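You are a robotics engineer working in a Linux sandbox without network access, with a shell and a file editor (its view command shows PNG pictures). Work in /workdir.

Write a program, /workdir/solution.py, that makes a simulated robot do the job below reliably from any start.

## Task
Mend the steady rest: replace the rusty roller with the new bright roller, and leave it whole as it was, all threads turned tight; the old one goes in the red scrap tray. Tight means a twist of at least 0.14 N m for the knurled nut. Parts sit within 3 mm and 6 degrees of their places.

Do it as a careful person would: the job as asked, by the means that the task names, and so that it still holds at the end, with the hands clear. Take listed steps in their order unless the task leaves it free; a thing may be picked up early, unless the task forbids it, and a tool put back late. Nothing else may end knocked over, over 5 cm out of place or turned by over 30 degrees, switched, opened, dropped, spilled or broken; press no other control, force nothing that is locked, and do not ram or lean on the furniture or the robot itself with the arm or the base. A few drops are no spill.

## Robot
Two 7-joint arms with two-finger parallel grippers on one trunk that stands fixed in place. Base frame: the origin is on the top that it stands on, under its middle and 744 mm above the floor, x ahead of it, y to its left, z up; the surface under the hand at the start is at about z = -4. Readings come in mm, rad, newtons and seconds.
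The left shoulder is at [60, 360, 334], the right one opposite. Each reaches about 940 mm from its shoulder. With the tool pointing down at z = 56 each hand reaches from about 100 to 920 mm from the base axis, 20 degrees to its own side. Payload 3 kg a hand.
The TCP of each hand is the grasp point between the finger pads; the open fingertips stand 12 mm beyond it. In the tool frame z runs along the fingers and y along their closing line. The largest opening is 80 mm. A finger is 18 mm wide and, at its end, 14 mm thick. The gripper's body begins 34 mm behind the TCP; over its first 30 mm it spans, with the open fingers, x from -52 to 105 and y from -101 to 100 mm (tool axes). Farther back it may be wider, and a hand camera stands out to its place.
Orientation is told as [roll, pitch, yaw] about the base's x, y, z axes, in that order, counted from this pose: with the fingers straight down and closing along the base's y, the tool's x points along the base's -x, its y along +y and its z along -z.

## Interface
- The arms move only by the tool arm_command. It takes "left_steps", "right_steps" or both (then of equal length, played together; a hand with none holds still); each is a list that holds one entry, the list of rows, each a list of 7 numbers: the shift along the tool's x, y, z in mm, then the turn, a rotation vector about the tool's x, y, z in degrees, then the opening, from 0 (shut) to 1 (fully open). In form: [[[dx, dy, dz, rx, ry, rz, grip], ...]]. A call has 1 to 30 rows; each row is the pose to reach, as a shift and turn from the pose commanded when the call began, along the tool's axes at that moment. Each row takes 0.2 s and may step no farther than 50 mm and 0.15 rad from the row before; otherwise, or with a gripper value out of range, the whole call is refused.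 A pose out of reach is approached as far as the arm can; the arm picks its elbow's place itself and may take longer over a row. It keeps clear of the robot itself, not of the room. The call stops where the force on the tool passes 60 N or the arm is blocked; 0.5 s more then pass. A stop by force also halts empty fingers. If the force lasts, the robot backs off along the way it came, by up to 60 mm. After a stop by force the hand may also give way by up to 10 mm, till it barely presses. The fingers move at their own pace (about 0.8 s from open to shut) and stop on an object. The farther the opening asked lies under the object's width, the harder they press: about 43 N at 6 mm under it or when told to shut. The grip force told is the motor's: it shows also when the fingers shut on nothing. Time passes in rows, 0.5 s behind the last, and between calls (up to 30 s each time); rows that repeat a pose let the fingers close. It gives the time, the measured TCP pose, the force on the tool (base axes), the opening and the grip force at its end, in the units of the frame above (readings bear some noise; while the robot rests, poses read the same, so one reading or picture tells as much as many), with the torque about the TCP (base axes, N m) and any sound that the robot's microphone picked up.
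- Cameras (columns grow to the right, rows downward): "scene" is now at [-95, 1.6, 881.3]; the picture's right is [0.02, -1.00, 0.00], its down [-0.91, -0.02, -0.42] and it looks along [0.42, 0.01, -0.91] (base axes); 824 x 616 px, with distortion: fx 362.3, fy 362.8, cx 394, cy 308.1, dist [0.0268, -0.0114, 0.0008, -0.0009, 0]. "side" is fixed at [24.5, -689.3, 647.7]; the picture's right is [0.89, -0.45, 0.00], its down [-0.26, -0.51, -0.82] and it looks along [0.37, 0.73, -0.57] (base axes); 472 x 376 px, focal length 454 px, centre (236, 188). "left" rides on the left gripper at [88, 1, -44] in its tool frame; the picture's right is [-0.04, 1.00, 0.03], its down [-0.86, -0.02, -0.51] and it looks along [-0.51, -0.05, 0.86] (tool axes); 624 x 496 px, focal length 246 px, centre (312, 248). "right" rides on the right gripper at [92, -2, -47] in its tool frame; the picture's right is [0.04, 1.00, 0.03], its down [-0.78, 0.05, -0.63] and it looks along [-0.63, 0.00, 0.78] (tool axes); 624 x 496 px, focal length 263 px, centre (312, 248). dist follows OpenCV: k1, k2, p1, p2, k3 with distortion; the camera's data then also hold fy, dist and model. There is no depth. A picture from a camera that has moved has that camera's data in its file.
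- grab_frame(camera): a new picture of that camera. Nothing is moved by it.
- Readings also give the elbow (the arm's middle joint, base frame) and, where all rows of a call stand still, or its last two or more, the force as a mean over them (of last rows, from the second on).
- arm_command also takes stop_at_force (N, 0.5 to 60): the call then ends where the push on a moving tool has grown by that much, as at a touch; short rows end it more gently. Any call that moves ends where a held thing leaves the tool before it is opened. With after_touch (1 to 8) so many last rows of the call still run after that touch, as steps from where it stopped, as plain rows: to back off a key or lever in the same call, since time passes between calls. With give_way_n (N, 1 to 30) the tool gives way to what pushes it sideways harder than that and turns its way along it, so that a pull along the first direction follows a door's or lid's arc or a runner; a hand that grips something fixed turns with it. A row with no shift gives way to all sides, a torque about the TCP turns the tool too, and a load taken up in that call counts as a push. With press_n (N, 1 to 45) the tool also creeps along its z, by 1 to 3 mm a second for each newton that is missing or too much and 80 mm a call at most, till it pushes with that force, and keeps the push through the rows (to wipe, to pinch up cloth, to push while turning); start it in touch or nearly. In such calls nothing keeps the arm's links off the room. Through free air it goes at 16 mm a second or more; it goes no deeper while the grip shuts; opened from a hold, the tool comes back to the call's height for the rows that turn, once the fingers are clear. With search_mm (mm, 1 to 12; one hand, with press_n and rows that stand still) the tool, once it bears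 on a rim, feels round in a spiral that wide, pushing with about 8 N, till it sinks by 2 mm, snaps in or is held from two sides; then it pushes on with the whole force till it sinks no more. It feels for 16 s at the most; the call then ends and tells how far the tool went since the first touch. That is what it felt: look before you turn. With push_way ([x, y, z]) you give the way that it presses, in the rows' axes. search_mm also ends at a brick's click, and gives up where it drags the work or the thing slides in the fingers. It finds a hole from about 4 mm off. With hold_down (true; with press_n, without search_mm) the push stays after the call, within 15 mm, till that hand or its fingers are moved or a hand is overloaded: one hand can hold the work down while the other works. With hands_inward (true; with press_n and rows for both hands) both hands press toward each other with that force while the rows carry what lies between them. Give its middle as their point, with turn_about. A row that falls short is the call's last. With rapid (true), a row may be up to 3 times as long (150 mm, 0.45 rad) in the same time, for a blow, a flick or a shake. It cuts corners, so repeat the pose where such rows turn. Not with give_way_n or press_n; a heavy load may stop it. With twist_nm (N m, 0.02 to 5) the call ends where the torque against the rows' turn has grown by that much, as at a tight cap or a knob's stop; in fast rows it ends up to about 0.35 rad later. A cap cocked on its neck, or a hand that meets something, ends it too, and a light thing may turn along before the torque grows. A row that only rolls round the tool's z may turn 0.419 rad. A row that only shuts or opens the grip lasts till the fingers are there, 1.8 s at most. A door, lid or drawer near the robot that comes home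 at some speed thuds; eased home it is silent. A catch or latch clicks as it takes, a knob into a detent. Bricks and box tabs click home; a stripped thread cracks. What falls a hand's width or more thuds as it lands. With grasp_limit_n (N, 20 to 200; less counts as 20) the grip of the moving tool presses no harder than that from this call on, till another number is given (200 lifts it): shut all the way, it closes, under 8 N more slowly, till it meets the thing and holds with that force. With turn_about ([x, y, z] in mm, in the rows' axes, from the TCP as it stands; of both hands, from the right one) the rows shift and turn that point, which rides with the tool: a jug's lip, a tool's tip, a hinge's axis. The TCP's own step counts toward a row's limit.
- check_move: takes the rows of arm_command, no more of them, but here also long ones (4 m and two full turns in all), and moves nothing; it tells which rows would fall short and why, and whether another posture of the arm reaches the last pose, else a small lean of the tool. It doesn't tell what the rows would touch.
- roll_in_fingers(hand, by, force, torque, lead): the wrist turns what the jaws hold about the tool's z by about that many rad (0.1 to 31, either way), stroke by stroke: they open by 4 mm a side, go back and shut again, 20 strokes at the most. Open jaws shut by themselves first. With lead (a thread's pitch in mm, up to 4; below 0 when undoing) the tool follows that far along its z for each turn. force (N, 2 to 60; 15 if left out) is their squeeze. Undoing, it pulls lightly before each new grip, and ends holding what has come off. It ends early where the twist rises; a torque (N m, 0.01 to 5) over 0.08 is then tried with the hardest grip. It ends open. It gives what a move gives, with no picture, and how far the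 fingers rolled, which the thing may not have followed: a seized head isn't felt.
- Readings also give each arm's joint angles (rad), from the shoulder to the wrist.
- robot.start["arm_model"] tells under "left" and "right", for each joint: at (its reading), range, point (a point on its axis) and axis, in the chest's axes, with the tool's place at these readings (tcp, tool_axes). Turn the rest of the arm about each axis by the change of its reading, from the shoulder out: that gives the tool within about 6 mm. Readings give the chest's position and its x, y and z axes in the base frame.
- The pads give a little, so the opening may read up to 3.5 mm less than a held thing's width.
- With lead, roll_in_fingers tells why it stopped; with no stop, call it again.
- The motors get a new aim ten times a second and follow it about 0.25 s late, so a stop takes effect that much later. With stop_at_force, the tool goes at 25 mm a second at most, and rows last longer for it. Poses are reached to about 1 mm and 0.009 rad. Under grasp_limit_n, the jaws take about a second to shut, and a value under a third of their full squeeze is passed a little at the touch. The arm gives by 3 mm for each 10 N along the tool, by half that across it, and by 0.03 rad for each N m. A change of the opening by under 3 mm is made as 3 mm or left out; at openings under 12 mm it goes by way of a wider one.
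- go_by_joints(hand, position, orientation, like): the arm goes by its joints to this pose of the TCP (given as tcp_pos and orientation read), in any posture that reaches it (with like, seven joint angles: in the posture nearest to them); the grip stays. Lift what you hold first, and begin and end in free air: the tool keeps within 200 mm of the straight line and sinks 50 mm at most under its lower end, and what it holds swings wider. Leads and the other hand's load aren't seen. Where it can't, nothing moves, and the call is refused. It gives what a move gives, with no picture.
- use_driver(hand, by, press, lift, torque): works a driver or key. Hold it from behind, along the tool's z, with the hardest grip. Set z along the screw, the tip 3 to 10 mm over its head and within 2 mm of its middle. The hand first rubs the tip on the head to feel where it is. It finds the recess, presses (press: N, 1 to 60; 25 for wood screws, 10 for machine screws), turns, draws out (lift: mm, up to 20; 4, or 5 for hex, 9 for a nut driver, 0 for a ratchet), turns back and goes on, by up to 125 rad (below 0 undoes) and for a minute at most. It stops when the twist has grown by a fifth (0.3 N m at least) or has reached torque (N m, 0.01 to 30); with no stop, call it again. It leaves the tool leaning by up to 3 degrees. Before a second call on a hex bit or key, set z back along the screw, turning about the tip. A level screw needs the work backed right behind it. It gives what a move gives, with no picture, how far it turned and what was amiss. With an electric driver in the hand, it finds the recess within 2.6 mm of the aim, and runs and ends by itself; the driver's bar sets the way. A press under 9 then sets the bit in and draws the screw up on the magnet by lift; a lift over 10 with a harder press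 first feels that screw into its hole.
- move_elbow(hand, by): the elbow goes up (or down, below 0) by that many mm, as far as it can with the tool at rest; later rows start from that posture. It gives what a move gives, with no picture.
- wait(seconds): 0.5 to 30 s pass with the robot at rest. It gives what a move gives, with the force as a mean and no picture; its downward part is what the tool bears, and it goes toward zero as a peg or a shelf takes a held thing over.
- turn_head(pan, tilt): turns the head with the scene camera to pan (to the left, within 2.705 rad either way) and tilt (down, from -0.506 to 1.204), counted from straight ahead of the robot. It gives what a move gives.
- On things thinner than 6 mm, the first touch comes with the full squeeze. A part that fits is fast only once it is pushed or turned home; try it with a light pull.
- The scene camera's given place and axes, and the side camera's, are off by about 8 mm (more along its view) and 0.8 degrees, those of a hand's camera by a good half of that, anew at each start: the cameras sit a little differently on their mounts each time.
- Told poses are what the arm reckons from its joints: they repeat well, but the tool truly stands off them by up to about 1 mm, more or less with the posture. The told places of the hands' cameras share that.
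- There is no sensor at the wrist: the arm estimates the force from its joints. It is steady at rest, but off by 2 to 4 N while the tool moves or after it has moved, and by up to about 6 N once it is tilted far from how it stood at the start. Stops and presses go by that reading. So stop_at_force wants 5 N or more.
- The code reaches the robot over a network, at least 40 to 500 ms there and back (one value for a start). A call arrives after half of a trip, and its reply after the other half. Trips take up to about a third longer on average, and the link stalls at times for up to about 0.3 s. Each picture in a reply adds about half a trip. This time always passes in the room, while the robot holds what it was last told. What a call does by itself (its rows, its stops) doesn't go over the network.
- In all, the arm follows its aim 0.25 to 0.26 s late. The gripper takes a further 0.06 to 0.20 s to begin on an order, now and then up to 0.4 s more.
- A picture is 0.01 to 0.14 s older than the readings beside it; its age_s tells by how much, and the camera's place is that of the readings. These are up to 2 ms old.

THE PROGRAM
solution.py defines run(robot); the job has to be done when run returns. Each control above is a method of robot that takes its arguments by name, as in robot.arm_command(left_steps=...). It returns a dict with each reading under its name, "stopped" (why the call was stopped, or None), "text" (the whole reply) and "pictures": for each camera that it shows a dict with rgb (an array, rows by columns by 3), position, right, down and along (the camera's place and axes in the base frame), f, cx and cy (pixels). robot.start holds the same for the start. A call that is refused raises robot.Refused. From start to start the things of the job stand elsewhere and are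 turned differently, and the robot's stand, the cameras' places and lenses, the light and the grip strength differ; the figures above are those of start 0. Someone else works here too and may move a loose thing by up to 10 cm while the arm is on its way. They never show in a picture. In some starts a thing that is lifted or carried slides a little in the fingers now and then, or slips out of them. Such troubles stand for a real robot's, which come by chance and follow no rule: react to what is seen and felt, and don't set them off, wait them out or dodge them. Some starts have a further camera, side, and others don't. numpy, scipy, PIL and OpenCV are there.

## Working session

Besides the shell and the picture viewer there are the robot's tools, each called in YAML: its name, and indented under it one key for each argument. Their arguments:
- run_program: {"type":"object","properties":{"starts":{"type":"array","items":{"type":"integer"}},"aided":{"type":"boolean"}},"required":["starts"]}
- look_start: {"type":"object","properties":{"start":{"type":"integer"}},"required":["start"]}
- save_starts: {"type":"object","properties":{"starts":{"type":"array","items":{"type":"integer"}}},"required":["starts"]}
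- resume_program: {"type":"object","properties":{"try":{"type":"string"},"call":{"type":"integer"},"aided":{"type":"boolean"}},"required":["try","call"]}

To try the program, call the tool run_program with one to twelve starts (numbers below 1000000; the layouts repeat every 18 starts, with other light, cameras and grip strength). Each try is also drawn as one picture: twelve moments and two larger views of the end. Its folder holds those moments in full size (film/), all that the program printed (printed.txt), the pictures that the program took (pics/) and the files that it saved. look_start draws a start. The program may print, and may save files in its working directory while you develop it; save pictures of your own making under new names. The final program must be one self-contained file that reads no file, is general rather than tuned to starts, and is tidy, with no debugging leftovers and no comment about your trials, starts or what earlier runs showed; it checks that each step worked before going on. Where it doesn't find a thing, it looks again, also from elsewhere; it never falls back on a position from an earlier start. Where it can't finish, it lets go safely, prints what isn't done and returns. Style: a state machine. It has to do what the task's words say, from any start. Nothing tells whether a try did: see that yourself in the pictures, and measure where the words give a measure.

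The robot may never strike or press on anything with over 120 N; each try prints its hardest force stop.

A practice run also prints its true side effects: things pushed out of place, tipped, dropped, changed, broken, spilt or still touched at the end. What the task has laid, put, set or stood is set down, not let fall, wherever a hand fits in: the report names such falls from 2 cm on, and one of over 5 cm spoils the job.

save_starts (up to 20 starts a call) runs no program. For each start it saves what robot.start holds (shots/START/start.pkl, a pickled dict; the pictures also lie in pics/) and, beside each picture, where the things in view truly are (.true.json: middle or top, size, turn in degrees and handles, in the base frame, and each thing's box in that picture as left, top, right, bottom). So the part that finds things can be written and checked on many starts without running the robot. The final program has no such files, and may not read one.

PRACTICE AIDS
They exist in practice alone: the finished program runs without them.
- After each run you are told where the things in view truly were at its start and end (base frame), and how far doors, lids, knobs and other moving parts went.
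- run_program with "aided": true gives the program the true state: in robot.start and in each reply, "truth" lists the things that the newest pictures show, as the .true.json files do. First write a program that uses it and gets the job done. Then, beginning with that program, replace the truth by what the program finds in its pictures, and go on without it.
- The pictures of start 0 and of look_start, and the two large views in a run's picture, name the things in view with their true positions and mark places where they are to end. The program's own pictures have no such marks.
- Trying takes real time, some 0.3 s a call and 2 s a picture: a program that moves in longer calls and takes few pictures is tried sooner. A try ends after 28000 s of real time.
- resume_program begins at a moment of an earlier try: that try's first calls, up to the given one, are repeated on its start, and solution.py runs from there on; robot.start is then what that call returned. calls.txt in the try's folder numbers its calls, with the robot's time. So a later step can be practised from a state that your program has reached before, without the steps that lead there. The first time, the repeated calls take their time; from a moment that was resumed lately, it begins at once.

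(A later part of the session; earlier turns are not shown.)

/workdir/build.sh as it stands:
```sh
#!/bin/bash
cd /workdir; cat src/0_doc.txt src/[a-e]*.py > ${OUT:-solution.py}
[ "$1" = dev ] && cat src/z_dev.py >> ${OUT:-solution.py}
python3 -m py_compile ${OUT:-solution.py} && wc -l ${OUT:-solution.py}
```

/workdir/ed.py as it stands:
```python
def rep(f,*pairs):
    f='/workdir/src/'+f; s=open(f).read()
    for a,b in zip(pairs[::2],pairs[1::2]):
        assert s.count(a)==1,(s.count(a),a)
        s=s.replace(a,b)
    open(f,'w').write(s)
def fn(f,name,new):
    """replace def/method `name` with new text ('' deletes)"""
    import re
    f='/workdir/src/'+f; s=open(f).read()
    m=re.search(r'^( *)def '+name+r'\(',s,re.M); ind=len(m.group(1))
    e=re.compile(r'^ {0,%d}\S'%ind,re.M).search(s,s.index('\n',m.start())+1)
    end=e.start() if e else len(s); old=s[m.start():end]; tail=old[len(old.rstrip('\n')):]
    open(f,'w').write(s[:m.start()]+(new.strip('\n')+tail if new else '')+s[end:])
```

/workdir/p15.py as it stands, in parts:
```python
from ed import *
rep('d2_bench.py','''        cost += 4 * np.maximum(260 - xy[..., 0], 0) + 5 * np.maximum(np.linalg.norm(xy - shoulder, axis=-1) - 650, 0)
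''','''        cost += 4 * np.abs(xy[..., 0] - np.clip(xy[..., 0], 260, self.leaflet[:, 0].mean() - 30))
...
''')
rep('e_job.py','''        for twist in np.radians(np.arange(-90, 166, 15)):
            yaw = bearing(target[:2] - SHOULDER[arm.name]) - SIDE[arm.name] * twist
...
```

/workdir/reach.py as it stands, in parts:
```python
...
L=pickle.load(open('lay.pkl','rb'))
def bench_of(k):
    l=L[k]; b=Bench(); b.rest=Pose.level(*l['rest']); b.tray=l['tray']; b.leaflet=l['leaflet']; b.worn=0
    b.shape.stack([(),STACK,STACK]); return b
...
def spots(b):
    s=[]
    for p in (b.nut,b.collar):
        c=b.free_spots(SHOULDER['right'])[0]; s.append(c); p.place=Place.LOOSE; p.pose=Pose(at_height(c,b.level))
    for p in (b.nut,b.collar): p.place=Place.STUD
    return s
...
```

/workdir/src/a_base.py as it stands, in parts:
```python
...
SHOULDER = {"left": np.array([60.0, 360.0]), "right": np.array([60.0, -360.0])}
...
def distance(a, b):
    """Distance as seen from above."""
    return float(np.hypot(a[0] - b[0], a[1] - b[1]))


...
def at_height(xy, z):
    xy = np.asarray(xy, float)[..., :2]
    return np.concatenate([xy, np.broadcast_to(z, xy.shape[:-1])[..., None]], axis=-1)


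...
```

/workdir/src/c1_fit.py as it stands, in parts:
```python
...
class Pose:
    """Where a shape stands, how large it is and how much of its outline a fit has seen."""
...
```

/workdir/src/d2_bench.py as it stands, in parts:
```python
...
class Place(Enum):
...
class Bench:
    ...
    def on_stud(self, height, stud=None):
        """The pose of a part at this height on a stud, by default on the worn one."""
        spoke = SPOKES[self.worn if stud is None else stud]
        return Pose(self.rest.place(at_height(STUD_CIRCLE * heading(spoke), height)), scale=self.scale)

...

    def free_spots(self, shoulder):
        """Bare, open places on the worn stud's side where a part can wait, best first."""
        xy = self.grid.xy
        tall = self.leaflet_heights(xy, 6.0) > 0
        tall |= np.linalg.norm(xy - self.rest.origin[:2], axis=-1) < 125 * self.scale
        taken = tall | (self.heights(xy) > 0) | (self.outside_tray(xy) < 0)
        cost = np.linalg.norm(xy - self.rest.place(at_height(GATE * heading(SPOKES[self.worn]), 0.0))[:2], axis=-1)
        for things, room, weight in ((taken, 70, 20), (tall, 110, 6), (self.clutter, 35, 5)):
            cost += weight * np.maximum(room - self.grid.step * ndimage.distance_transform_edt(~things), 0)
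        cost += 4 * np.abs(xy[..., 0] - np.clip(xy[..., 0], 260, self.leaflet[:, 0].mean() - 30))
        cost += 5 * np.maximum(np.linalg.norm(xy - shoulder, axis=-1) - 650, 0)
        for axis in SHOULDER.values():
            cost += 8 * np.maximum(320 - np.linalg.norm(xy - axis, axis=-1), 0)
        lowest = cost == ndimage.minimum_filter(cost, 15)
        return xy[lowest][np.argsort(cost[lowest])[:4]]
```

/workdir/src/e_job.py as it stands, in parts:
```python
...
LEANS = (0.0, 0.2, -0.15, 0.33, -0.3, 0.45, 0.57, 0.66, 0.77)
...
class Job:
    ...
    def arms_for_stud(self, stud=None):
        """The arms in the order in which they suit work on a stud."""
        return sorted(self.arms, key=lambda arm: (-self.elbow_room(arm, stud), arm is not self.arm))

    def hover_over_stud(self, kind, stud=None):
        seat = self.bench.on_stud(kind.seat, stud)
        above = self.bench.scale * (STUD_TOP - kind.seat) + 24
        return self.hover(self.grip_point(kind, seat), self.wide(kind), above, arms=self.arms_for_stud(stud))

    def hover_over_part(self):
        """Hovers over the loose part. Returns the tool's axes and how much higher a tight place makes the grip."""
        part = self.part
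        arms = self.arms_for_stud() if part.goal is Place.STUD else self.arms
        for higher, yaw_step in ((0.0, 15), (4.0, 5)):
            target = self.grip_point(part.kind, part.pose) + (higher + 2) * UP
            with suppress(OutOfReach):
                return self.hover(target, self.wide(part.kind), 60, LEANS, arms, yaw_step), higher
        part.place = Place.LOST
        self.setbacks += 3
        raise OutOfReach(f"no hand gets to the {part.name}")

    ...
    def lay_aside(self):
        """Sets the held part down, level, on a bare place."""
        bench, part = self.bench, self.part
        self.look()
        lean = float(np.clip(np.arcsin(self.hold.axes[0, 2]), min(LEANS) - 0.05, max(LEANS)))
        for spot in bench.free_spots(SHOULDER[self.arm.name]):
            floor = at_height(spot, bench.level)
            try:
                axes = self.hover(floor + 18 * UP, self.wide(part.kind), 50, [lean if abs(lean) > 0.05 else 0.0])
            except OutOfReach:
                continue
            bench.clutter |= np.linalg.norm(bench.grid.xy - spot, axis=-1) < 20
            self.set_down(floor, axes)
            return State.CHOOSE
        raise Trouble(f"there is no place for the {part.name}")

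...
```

run_program:
  starts: [2,11,17,14]
  aided: true

```text
start 2: the program ran to its end; ended at 1147 s after 410 calls; force stops 0; side effects: none; picture: runs/032_start2/film.png
truly, at the start (base frame, mm): bright roller middle [207.0, 0.0, 39.0], turned -88.0 degrees; thrust collar middle [207.0, 0.0, 54.0], turned -88.0 degrees; bright roller middle [164.0, 143.0, 3.0], turned 95.0 degrees; thrust collar middle [284.0, -42.0, 54.0], turned -88.0 degrees; bright roller middle [281.0, 45.0, 39.0], turned -88.0 degrees; thrust collar middle [281.0, 45.0, 54.0], turned -88.0 degrees; knurled nut middle [207.0, 0.0, 67.0], turned -88.0 degrees; knurled nut middle [284.0, -42.0, 68.0], turned 100.0 degrees; knurled nut middle [281.0, 45.0, 67.0], turned -88.0 degrees; rusty roller middle [284.0, -42.0, 39.0], turned -88.0 degrees; red scrap tray top [218.0, -314.0, -2.0], turned -90.0 degrees; leaflet middle [563.0, 1.0, 126.0], turned -84.0 degrees; oilstone middle [571.0, -456.0, 4.0], turned -49.0 degrees; steady rest middle [254.0, 1.0, 32.0], turned -88.0 degrees; marker pen middle [505.0, 399.0, 2.0], turned -95.0 degrees; red scrap tray middle [218.0, -314.0, 9.0], turned -90.0 degrees
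truly, at the end (base frame, mm): bright roller middle [244.0, -306.0, 7.0], turned 160.0 degrees; thrust collar middle [207.0, 1.0, 54.0], turned -88.0 degrees; bright roller middle [206.0, 1.0, 39.0], turned 86.0 degrees; thrust collar middle [283.0, -41.0, 54.0], turned -89.0 degrees; bright roller middle [281.0, 46.0, 39.0], turned -89.0 degrees; thrust collar middle [281.0, 46.0, 54.0], turned -89.0 degrees; knurled nut middle [206.0, 1.0, 67.0], turned -164.0 degrees; knurled nut middle [283.0, -41.0, 67.0], turned -89.0 degrees; knurled nut middle [281.0, 46.0, 67.0], turned -89.0 degrees; rusty roller middle [283.0, -41.0, 39.0], turned -89.0 degrees; red scrap tray top [218.0, -314.0, -2.0], turned -90.0 degrees
The steady rest is mended.

start 11: the program ran to its end; ended at 1026 s after 409 calls; force stops 0; side effects: none; picture: runs/032_start11/film.png
truly, at the start (base frame, mm): bright roller middle [186.0, 72.0, 41.0], turned -82.0 degrees; thrust collar middle [186.0, 72.0, 56.0], turned -82.0 degrees; bright roller middle [310.0, 258.0, 6.0], turned 99.0 degrees; thrust collar middle [265.0, 41.0, 56.0], turned -82.0 degrees; bright roller middle [253.0, 125.0, 41.0], turned -82.0 degrees; thrust collar middle [253.0, 125.0, 56.0], turned -82.0 degrees; knurled nut middle [186.0, 72.0, 68.0], turned -82.0 degrees; knurled nut middle [265.0, 41.0, 70.0], turned -36.0 degrees; knurled nut middle [253.0, 125.0, 68.0], turned -82.0 degrees; rusty roller middle [265.0, 41.0, 41.0], turned -82.0 degrees; red scrap tray top [193.0, -190.0, 0.0], turned -89.0 degrees; leaflet middle [509.0, 140.0, 123.0], turned -92.0 degrees; steady rest middle [232.0, 79.0, 35.0], turned -82.0 degrees; marker pen middle [486.0, 628.0, 6.0], turned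 -26.0 degrees; red scrap tray middle [193.0, -190.0, 11.0], turned -89.0 degrees
truly, at the end (base frame, mm): bright roller middle [185.0, 70.0, 41.0], turned -81.0 degrees; thrust collar middle [185.0, 70.0, 56.0], turned -81.0 degrees; bright roller middle [251.0, 123.0, 41.0], turned 99.0 degrees; thrust collar middle [264.0, 40.0, 56.0], turned -94.0 degrees; bright roller middle [197.0, -187.0, 10.0], turned -121.0 degrees; thrust collar middle [251.0, 123.0, 56.0], turned -82.0 degrees; knurled nut middle [185.0, 70.0, 68.0], turned -81.0 degrees; knurled nut middle [264.0, 39.0, 68.0], turned -81.0 degrees; knurled nut middle [251.0, 123.0, 68.0], turned -131.0 degrees; rusty roller middle [264.0, 40.0, 41.0], turned -81.0 degrees; red scrap tray top [193.0, -190.0, 0.0], turned -89.0 degrees; marker pen middle [486.0, 628.0, 6.0], turned -26.0 degrees
LAY_ASIDE: the collar has slipped out of the fingers
The steady rest is mended.

start 17: the program ran to its end; ended at 571 s after 221 calls; force stops 0; side effects: sr roller1 is still touched; picture: runs/032_start17/film.png
truly, at the start (base frame, mm): bright roller middle [212.0, 158.0, 43.0], turned -104.0 degrees; thrust collar middle [212.0, 158.0, 58.0], turned -104.0 degrees; bright roller middle [310.0, 418.0, 7.0], turned 131.0 degrees; thrust collar middle [275.0, 97.0, 58.0], turned -104.0 degrees; bright roller middle [296.0, 183.0, 43.0], turned -104.0 degrees; thrust collar middle [296.0, 183.0, 58.0], turned -104.0 degrees; knurled nut middle [212.0, 158.0, 71.0], turned -104.0 degrees; knurled nut middle [275.0, 97.0, 71.0], turned -104.0 degrees; knurled nut middle [296.0, 183.0, 71.0], turned -104.0 degrees; rusty roller middle [275.0, 97.0, 43.0], turned -104.0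 degrees; red scrap tray top [239.0, -108.0, 1.0], turned -87.0 degrees; leaflet middle [532.0, 120.0, 130.0], turned -83.0 degrees; marker pen middle [500.0, 658.0, 6.0], turned -23.0 degrees; steady rest middle [258.0, 147.0, 36.0], turned -104.0 degrees
truly, at the end (base frame, mm): bright roller middle [239.0, -108.0, 11.0], turned -132.0 degrees; thrust collar middle [364.0, -156.0, 2.0], turned -140.0 degrees; bright roller middle [372.0, 437.0, 34.0], turned 146.0 degrees; thrust collar middle [275.0, 97.0, 58.0], turned -104.0 degrees; bright roller middle [296.0, 183.0, 43.0], turned -104.0 degrees; thrust collar middle [296.0, 183.0, 58.0], turned -104.0 degrees; knurled nut middle [360.0, -73.0, 4.0], turned 86.0 degrees; knurled nut middle [275.0, 97.0, 71.0], turned -104.0 degrees; knurled nut middle [296.0, 183.0, 71.0], turned -104.0 degrees; rusty roller middle [275.0, 97.0, 43.0], turned -104.0 degrees; red scrap tray top [239.0, -108.0, 1.0], turned -87.0 degrees; marker pen middle [500.0, 658.0, 6.0], turned -23.0 degrees; steady rest middle [258.0, 147.0, 36.0], turned -104.0 degrees; leaflet middle [532.0, 120.0, 130.0], turned -83.0 degrees
PICK_UP: the left hand did not get to [310. 420.  77.]
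FIT: no hand gets to [211. 158.  52.]
FIT: no hand gets to [211. 158.  52.]
FIT: no hand gets to [211. 158.  52.]
    ^^^^^^^^^^^^^^^^^^^^^^^^^^^^^^^
RuntimeError: DEV ABORT

start 14: the program ran to its end; ended at 1002 s after 490 calls; force stops 0; side effects: none; picture: runs/032_start14/film.png
truly, at the start (base frame, mm): bright roller middle [319.0, 49.0, 36.0], turned -88.0 degrees; thrust collar middle [319.0, 49.0, 50.0], turned -88.0 degrees; bright roller middle [203.0, 221.0, 0.0], turned -148.0 degrees; thrust collar middle [394.0, 9.0, 50.0], turned -88.0 degrees; bright roller middle [391.0, 94.0, 36.0], turned -88.0 degrees; thrust collar middle [391.0, 94.0, 50.0], turned -88.0 degrees; knurled nut middle [319.0, 49.0, 63.0], turned -88.0 degrees; knurled nut middle [394.0, 9.0, 63.0], turned 52.0 degrees; knurled nut middle [391.0, 94.0, 63.0], turned -88.0 degrees; rusty roller middle [394.0, 9.0, 36.0], turned -88.0 degrees; red scrap tray top [340.0, -264.0, -5.0], turned -86.0 degrees; leaflet middle [651.0, -32.0, 114.0], turned -76.0 degrees; steady rest middle [365.0, 50.0, 29.0], turned -88.0 degrees; marker pen middle [647.0, 472.0, -1.0], turned -3.0 degrees; oilstone middle [731.0, -443.0, 1.0], turned -67.0 degrees; red scrap tray middle [340.0, -264.0, 7.0], turned -86.0 degrees
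truly, at the end (base frame, mm): bright roller middle [319.0, 49.0, 36.0], turned -88.0 degrees; thrust collar middle [319.0, 49.0, 50.0], turned -88.0 degrees; bright roller middle [391.0, 94.0, 36.0], turned -169.0 degrees; thrust collar middle [394.0, 9.0, 50.0], turned -88.0 degrees; bright roller middle [341.0, -263.0, 4.0], turned -123.0 degrees; thrust collar middle [391.0, 94.0, 50.0], turned -90.0 degrees; knurled nut middle [319.0, 49.0, 63.0], turned -88.0 degrees; knurled nut middle [394.0, 9.0, 63.0], turned -88.0 degrees; knurled nut middle [391.0, 94.0, 63.0], turned -153.0 degrees; rusty roller middle [394.0, 9.0, 36.0], turned -88.0 degrees; red scrap tray top [340.0, -264.0, -5.0], turned -86.0 degrees
PICK_UP: the new roller has slipped out of the fingers
The steady rest is mended.
```

```bash
cd /workdir; awk '/== PICK_UP new/{n++} n>=1' runs/032_start17/trace.txt | cut -c1-190 | head -70
```

```text
== PICK_UP new roller real 640
  #161 travel r t485 [335.2, -432.9, 253.7] [0.0, 0.119, 0.185] F [-0.1, 1.7, -0.5] Tz 0.04 op 56.4 {} 
  #162 travel r t490 [301.3, -640.5, 329.3] [0.0, 0.0, -0.293] F [-0.9, 1.8, -0.7] Tz 0.18 op 56.4 {} 
  #164 travel l t496 [337.9, 427.4, 113.6] [-0.001, 0.002, 0.232] F [1.5, 1.6, 1.2] Tz -0.08 op 80.0 {} 
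  #165 travel l t498 [335.4, 419.3, 103.8] [-0.003, 0.002, 0.232] F [1.6, 0.3, 0.6] Tz 0.0 op 80.0 {} 
  #166 travel l t499 [337.4, 419.5, 89.1] [0.006, 0.002, 0.239] F [2.0, 1.1, 1.6] Tz -0.04 op 80.0 {} 
  #167 travel l t500 [337.2, 419.5, 82.9] [-0.005, -0.002, 0.232] F [1.5, 1.3, 1.2] Tz -0.03 op 80.0 {} 
!!  Trouble the left hand did not get to [310. 420.  77.]
== PICK_UP new roller real 654
  #168 travel l t505 [379.0, 298.9, 339.6] [0.003, -0.004, 0.004] F [1.5, 1.1, -1.9] Tz -0.08 op 80.0 {} 
  #169 take_arm l t508 [379.9, 299.8, 340.1] [0.0, 0.0, -0.002] F [2.7, 0.1, 2.1] Tz 0.04 op 80.0 {} 
  #171 travel l t513 [309.8, 419.8, 76.4] [-0.005, -0.002, 0.232] F [3.0, 0.2, 1.4] Tz 0.01 op 80.0 {} 
  #172 jaws l t514 [309.8, 419.7, 76.4] [-0.005, -0.002, 0.232] F [3.1, 0.1, 1.4] Tz 0.01 op 57.0 {'grasp_limit_n': 200} 
  #173 pic 26 left
   > see_loose [309.8, 418.5, -2.7] sup1.00 tilt0.0
  #174 line l t518 [310.0, 418.8, 26.1] [-0.005, -0.002, 0.232] F [2.5, 1.2, 1.7] Tz -0.03 op 57.0 {'stop_at_force': 8.0} 
  #175 line l t520 [309.7, 418.8, 15.2] [-0.004, -0.002, 0.234] F [2.6, 0.4, 1.5] Tz -0.06 op 57.0 {'stop_at_force': 8.0} 
   > lower -0.4
  #176 pic 27 left
  #177 line l t521 [308.4, 417.4, 15.3] [-0.005, -0.002, 0.232] F [3.1, 0.9, 0.8] Tz -0.03 op 57.0 {} 
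  #178 line l t522 [307.6, 417.6, 15.9] [-0.005, -0.002, 0.232] F [3.0, 0.5, 0.3] Tz -0.01 op 57.0 {} 
  #179 line l t523 [308.7, 418.6, 15.7] [-0.005, -0.002, 0.232] F [1.9, -0.1, 0.4] Tz -0.04 op 57.0 {} 
  #180 jaws l t525 [308.7, 418.5, 15.6] [-0.005, -0.002, 0.232] F [1.9, -0.1, 0.6] Tz -0.04 op 43.1 {'grasp_limit_n': 20} 
  #181 jaws l t526 [308.7, 418.5, 15.6] [-0.005, -0.002, 0.232] F [2.0, -0.1, 0.8] Tz -0.06 op 42.8 {'grasp_limit_n': 200} 
  #182 line l t528 [308.4, 418.6, 42.4] [-0.004, -0.002, 0.232] F [2.3, 0.2, -2.9] Tz -0.17 op 42.8 {'stop_at_force': 14.0} 
== FIT new roller real 672
== LAY_ASIDE new roller real 672
  #183 pic 28 left
   > see_hold [-0.2, -0.4, 18.7] sup1.00 tilt0.4
  #185 travel l t531 [372.6, 435.9, 65.3] [0.002, 0.002, 0.504] F [2.1, 0.6, -0.8] Tz -0.11 op 42.8 {} 
  #186 line l t534 [371.6, 435.7, 21.4] [0.002, 0.002, 0.503] F [2.6, 0.0, -1.0] Tz -0.07 op 42.8 {'stop_at_force': 6.0} 
  #187 line l t534 [371.5, 436.9, 20.9] [0.002, 0.002, 0.504] F [2.3, -0.2, -1.4] Tz -0.11 op 42.8 {} 
  #188 line l t535 [371.6, 435.7, 21.5] [0.002, 0.002, 0.504] F [2.4, 0.3, -1.7] Tz -0.07 op 42.8 {} 
  #189 line l t536 [371.5, 436.8, 21.3] [0.002, 0.002, 0.504] F [2.3, 0.0, -1.6] Tz -0.09 op 42.8 {} 
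  #190 line l t538 [371.3, 436.6, 16.0] [0.002, 0.002, 0.503] F [2.8, 0.9, -1.3] Tz -0.03 op 42.8 {'stop_at_force': 6.0} ["stopped in row 6 (left hand): the force on the tool changed by as m
   > lower 4.9
  #191 line l t539 [371.8, 436.8, 16.8] [0.002, 0.002, 0.504] F [2.8, 0.9, -1.8] Tz -0.11 op 42.8 {} 
  #192 jaws l t540 [371.7, 436.8, 16.8] [0.002, 0.002, 0.504] F [2.7, 0.8, -0.2] Tz -0.07 op 51.8 {'grasp_limit_n': 200} 
  #193 line l t543 [371.2, 435.7, 67.3] [0.002, 0.002, 0.503] F [1.6, 0.9, -1.1] Tz -0.18 op 51.8 {'stop_at_force': 14.0} 
== PICK_UP new roller real 685
  #194 travel l t548 [380.2, 299.2, 339.7] [0.003, -0.004, 0.007] F [1.8, 0.4, -0.5] Tz -0.19 op 51.8 {} 
  #195 take_arm l t550 [380.0, 300.1, 339.8] [0.0, 0.0, 0.002] F [1.5, 0.3, 1.4] Tz -0.12 op 51.8 {} 
  #197 travel l t555 [372.5, 436.4, 77.7] [-0.001, 0.002, 0.501] F [1.6, -0.1, 1.3] Tz -0.01 op 51.8 {} 
  #198 jaws l t556 [372.5, 436.4, 77.6] [-0.001, 0.002, 0.501] F [1.6, -0.1, 1.3] Tz 0.02 op 56.7 {'grasp_limit_n': 200} 
  #199 pic 29 left
   > see_loose [371.8, 437.6, -2.7] sup1.00 tilt0.0
  #200 line l t560 [371.9, 437.5, 25.4] [-0.001, 0.002, 0.501] F [1.9, -1.2, 2.1] Tz 0.08 op 56.7 {'stop_at_force': 8.0} 
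  #201 line l t562 [372.1, 437.9, 16.3] [-0.001, 0.002, 0.501] F [1.5, -0.8, 2.6] Tz -0.07 op 56.7 {'stop_at_force': 8.0} 
   > lower 0.7
  #202 pic 30 left
  #203 line l t563 [371.1, 436.8, 15.2] [-0.001, 0.002, 0.501] F [1.8, -0.5, 2.5] Tz -0.1 op 56.7 {} 
  #204 jaws l t565 [371.1, 436.8, 15.2] [-0.001, 0.002, 0.501] F [1.8, -0.4, 2.5] Tz -0.11 op 43.1 {'grasp_limit_n': 20} 
  #205 jaws l t566 [371.2, 436.9, 15.2] [-0.001, 0.002, 0.501] F [2.0, -0.2, 3.4] Tz -0.16 op 42.8 {'grasp_limit_n': 200} 
  #206 line l t568 [370.8, 436.8, 42.8] [-0.001, 0.0, 0.501] F [2.5, 0.9, -2.6] Tz 0.05 op 42.8 {'stop_at_force': 14.0} 
== FIT new roller real 702
  #207 check short left_steps
  #208 check short left_steps
  #209 check short left_steps
  #210 check short left_steps
  #211 check short left_steps
!!  OutOfReach no hand gets to [211. 158.  52.]
== FIT new roller real 704
  #212 check short left_steps
  #213 check short left_steps
  #214 check short left_steps
  #215 check short left_steps
  #216 check short left_steps
!!  OutOfReach no hand gets to [211. 158.  52.]
== FIT new roller real 706
  #217 check short left_steps
```

```bash
cd /workdir && cat > p16.py <<'E'
from ed import *
rep('d2_bench.py','''    def free_spots(self, shoulder):
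        """Bare, open places on the worn stud's side where a part can wait, best first."""
''','''    def free_spots(self, hands):
        """Bare, open places within reach of these hands where a part can wait, best first."""
''','''        cost += 5 * np.maximum(np.linalg.norm(xy - shoulder, axis=-1) - 650, 0)
        for axis in SHOULDER.values():
            cost += 8 * np.maximum(320 - np.linalg.norm(xy - axis, axis=-1), 0)
''','''        for hand, shoulder in SHOULDER.items():
            away = np.linalg.norm(xy - shoulder, axis=-1)
            cost += 8 * np.maximum(320 - away, 0) + 8 * (hand in hands) * np.maximum(away - 650, 0)
''')
rep('e_job.py','''        arms = self.arms_for_stud() if part.goal is Place.STUD else self.arms
''','','60, LEANS, arms, yaw_step), higher','60, LEANS, self.arms_for_part(), yaw_step), higher',
'''    def hover_over_stud(self''','''    def arms_for_part(self):
        return self.arms_for_stud() if self.part.goal is Place.STUD else self.arms

    def hover_over_stud(self''',
'bench.free_spots(SHOULDER[self.arm.name])','bench.free_spots({self.arm.name, self.arms_for_part()[0].name})')
E
python3 p16.py; sed -i "s/b.free_spots(SHOULDER\['right'\])/b.free_spots({'right'})/" reach.py; cat > r3.py <<'E'
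from reach import *
for k in sorted(L):
    b=bench_of(k); s=[]
    for p,h in ((b.nut,{'right'}),(b.collar,{'right'}),(b.new,{'left','right'})):
        c=b.free_spots(h)[0]; s.append(c); p.place=Place.LOOSE; p.pose=Pose(at_height(c,b.level))
    st=b.on_stud(0).origin
    print(k,np.round(s).tolist(),[round(distance(s[2],a)) for a in SHOULDER.values()],'stud',[round(distance(st,a)) for a in SHOULDER.values()],'new',round(distance(L[k]['new'],SHOULDER['right'])))
E
python3 r3.py; ./build.sh dev; awk 'length>120' src/[a-e]*.py
```

```text
0 [[460.0, -160.0], [388.0, -200.0], [516.0, -100.0]] [648, 525] stud [465, 467] new 785
1 [[456.0, -216.0], [440.0, -296.0], [444.0, -120.0]] [615, 453] stud [465, 486] new 676
2 [[364.0, -216.0], [388.0, -296.0], [400.0, -144.0]] [608, 403] stud [459, 389] new 514
3 [[376.0, -300.0], [372.0, -140.0], [376.0, -220.0]] [660, 346] stud [432, 439] new 582
4 [[396.0, -276.0], [376.0, -156.0], [352.0, 228.0]] [320, 657] stud [452, 439] new 610
5 [[408.0, -152.0], [412.0, -288.0], [396.0, -220.0]] [670, 364] stud [456, 483] new 736
6 [[380.0, -92.0], [384.0, -272.0], [384.0, -176.0]] [626, 373] stud [395, 483] new 724
7 [[372.0, -228.0], [392.0, -308.0], [396.0, -160.0]] [619, 391] stud [469, 394] new 666
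8 [[404.0, -344.0], [468.0, -396.0], [388.0, 172.0]] [378, 625] stud [546, 413] new 640
9 [[408.0, -308.0], [384.0, -172.0], [356.0, 236.0]] [321, 665] stud [471, 458] new 737
10 [[460.0, -192.0], [520.0, -248.0], [352.0, 220.0]] [324, 649] stud [499, 475] new 602
11 [[324.0, -144.0], [392.0, -188.0], [320.0, -232.0]] [647, 290] stud [378, 452] new 667
12 [[416.0, -316.0], [424.0, -84.0], [204.0, -76.0]] [459, 318] stud [425, 513] new 696
13 [[400.0, -220.0], [468.0, -268.0], [424.0, -148.0]] [625, 421] stud [474, 470] new 748
14 [[468.0, -168.0], [488.0, -248.0], [504.0, -100.0]] [639, 515] stud [484, 498] new 598
15 [[424.0, -148.0], [440.0, -228.0], [436.0, -84.0]] [582, 466] stud [441, 473] new 567
16 [[404.0, -192.0], [368.0, -264.0], [352.0, 220.0]] [324, 649] stud [459, 420] new 585
17 [[364.0, -172.0], [360.0, -84.0], [364.0, -256.0]] [687, 321] stud [339, 506] new 818
1597 solution.py
```

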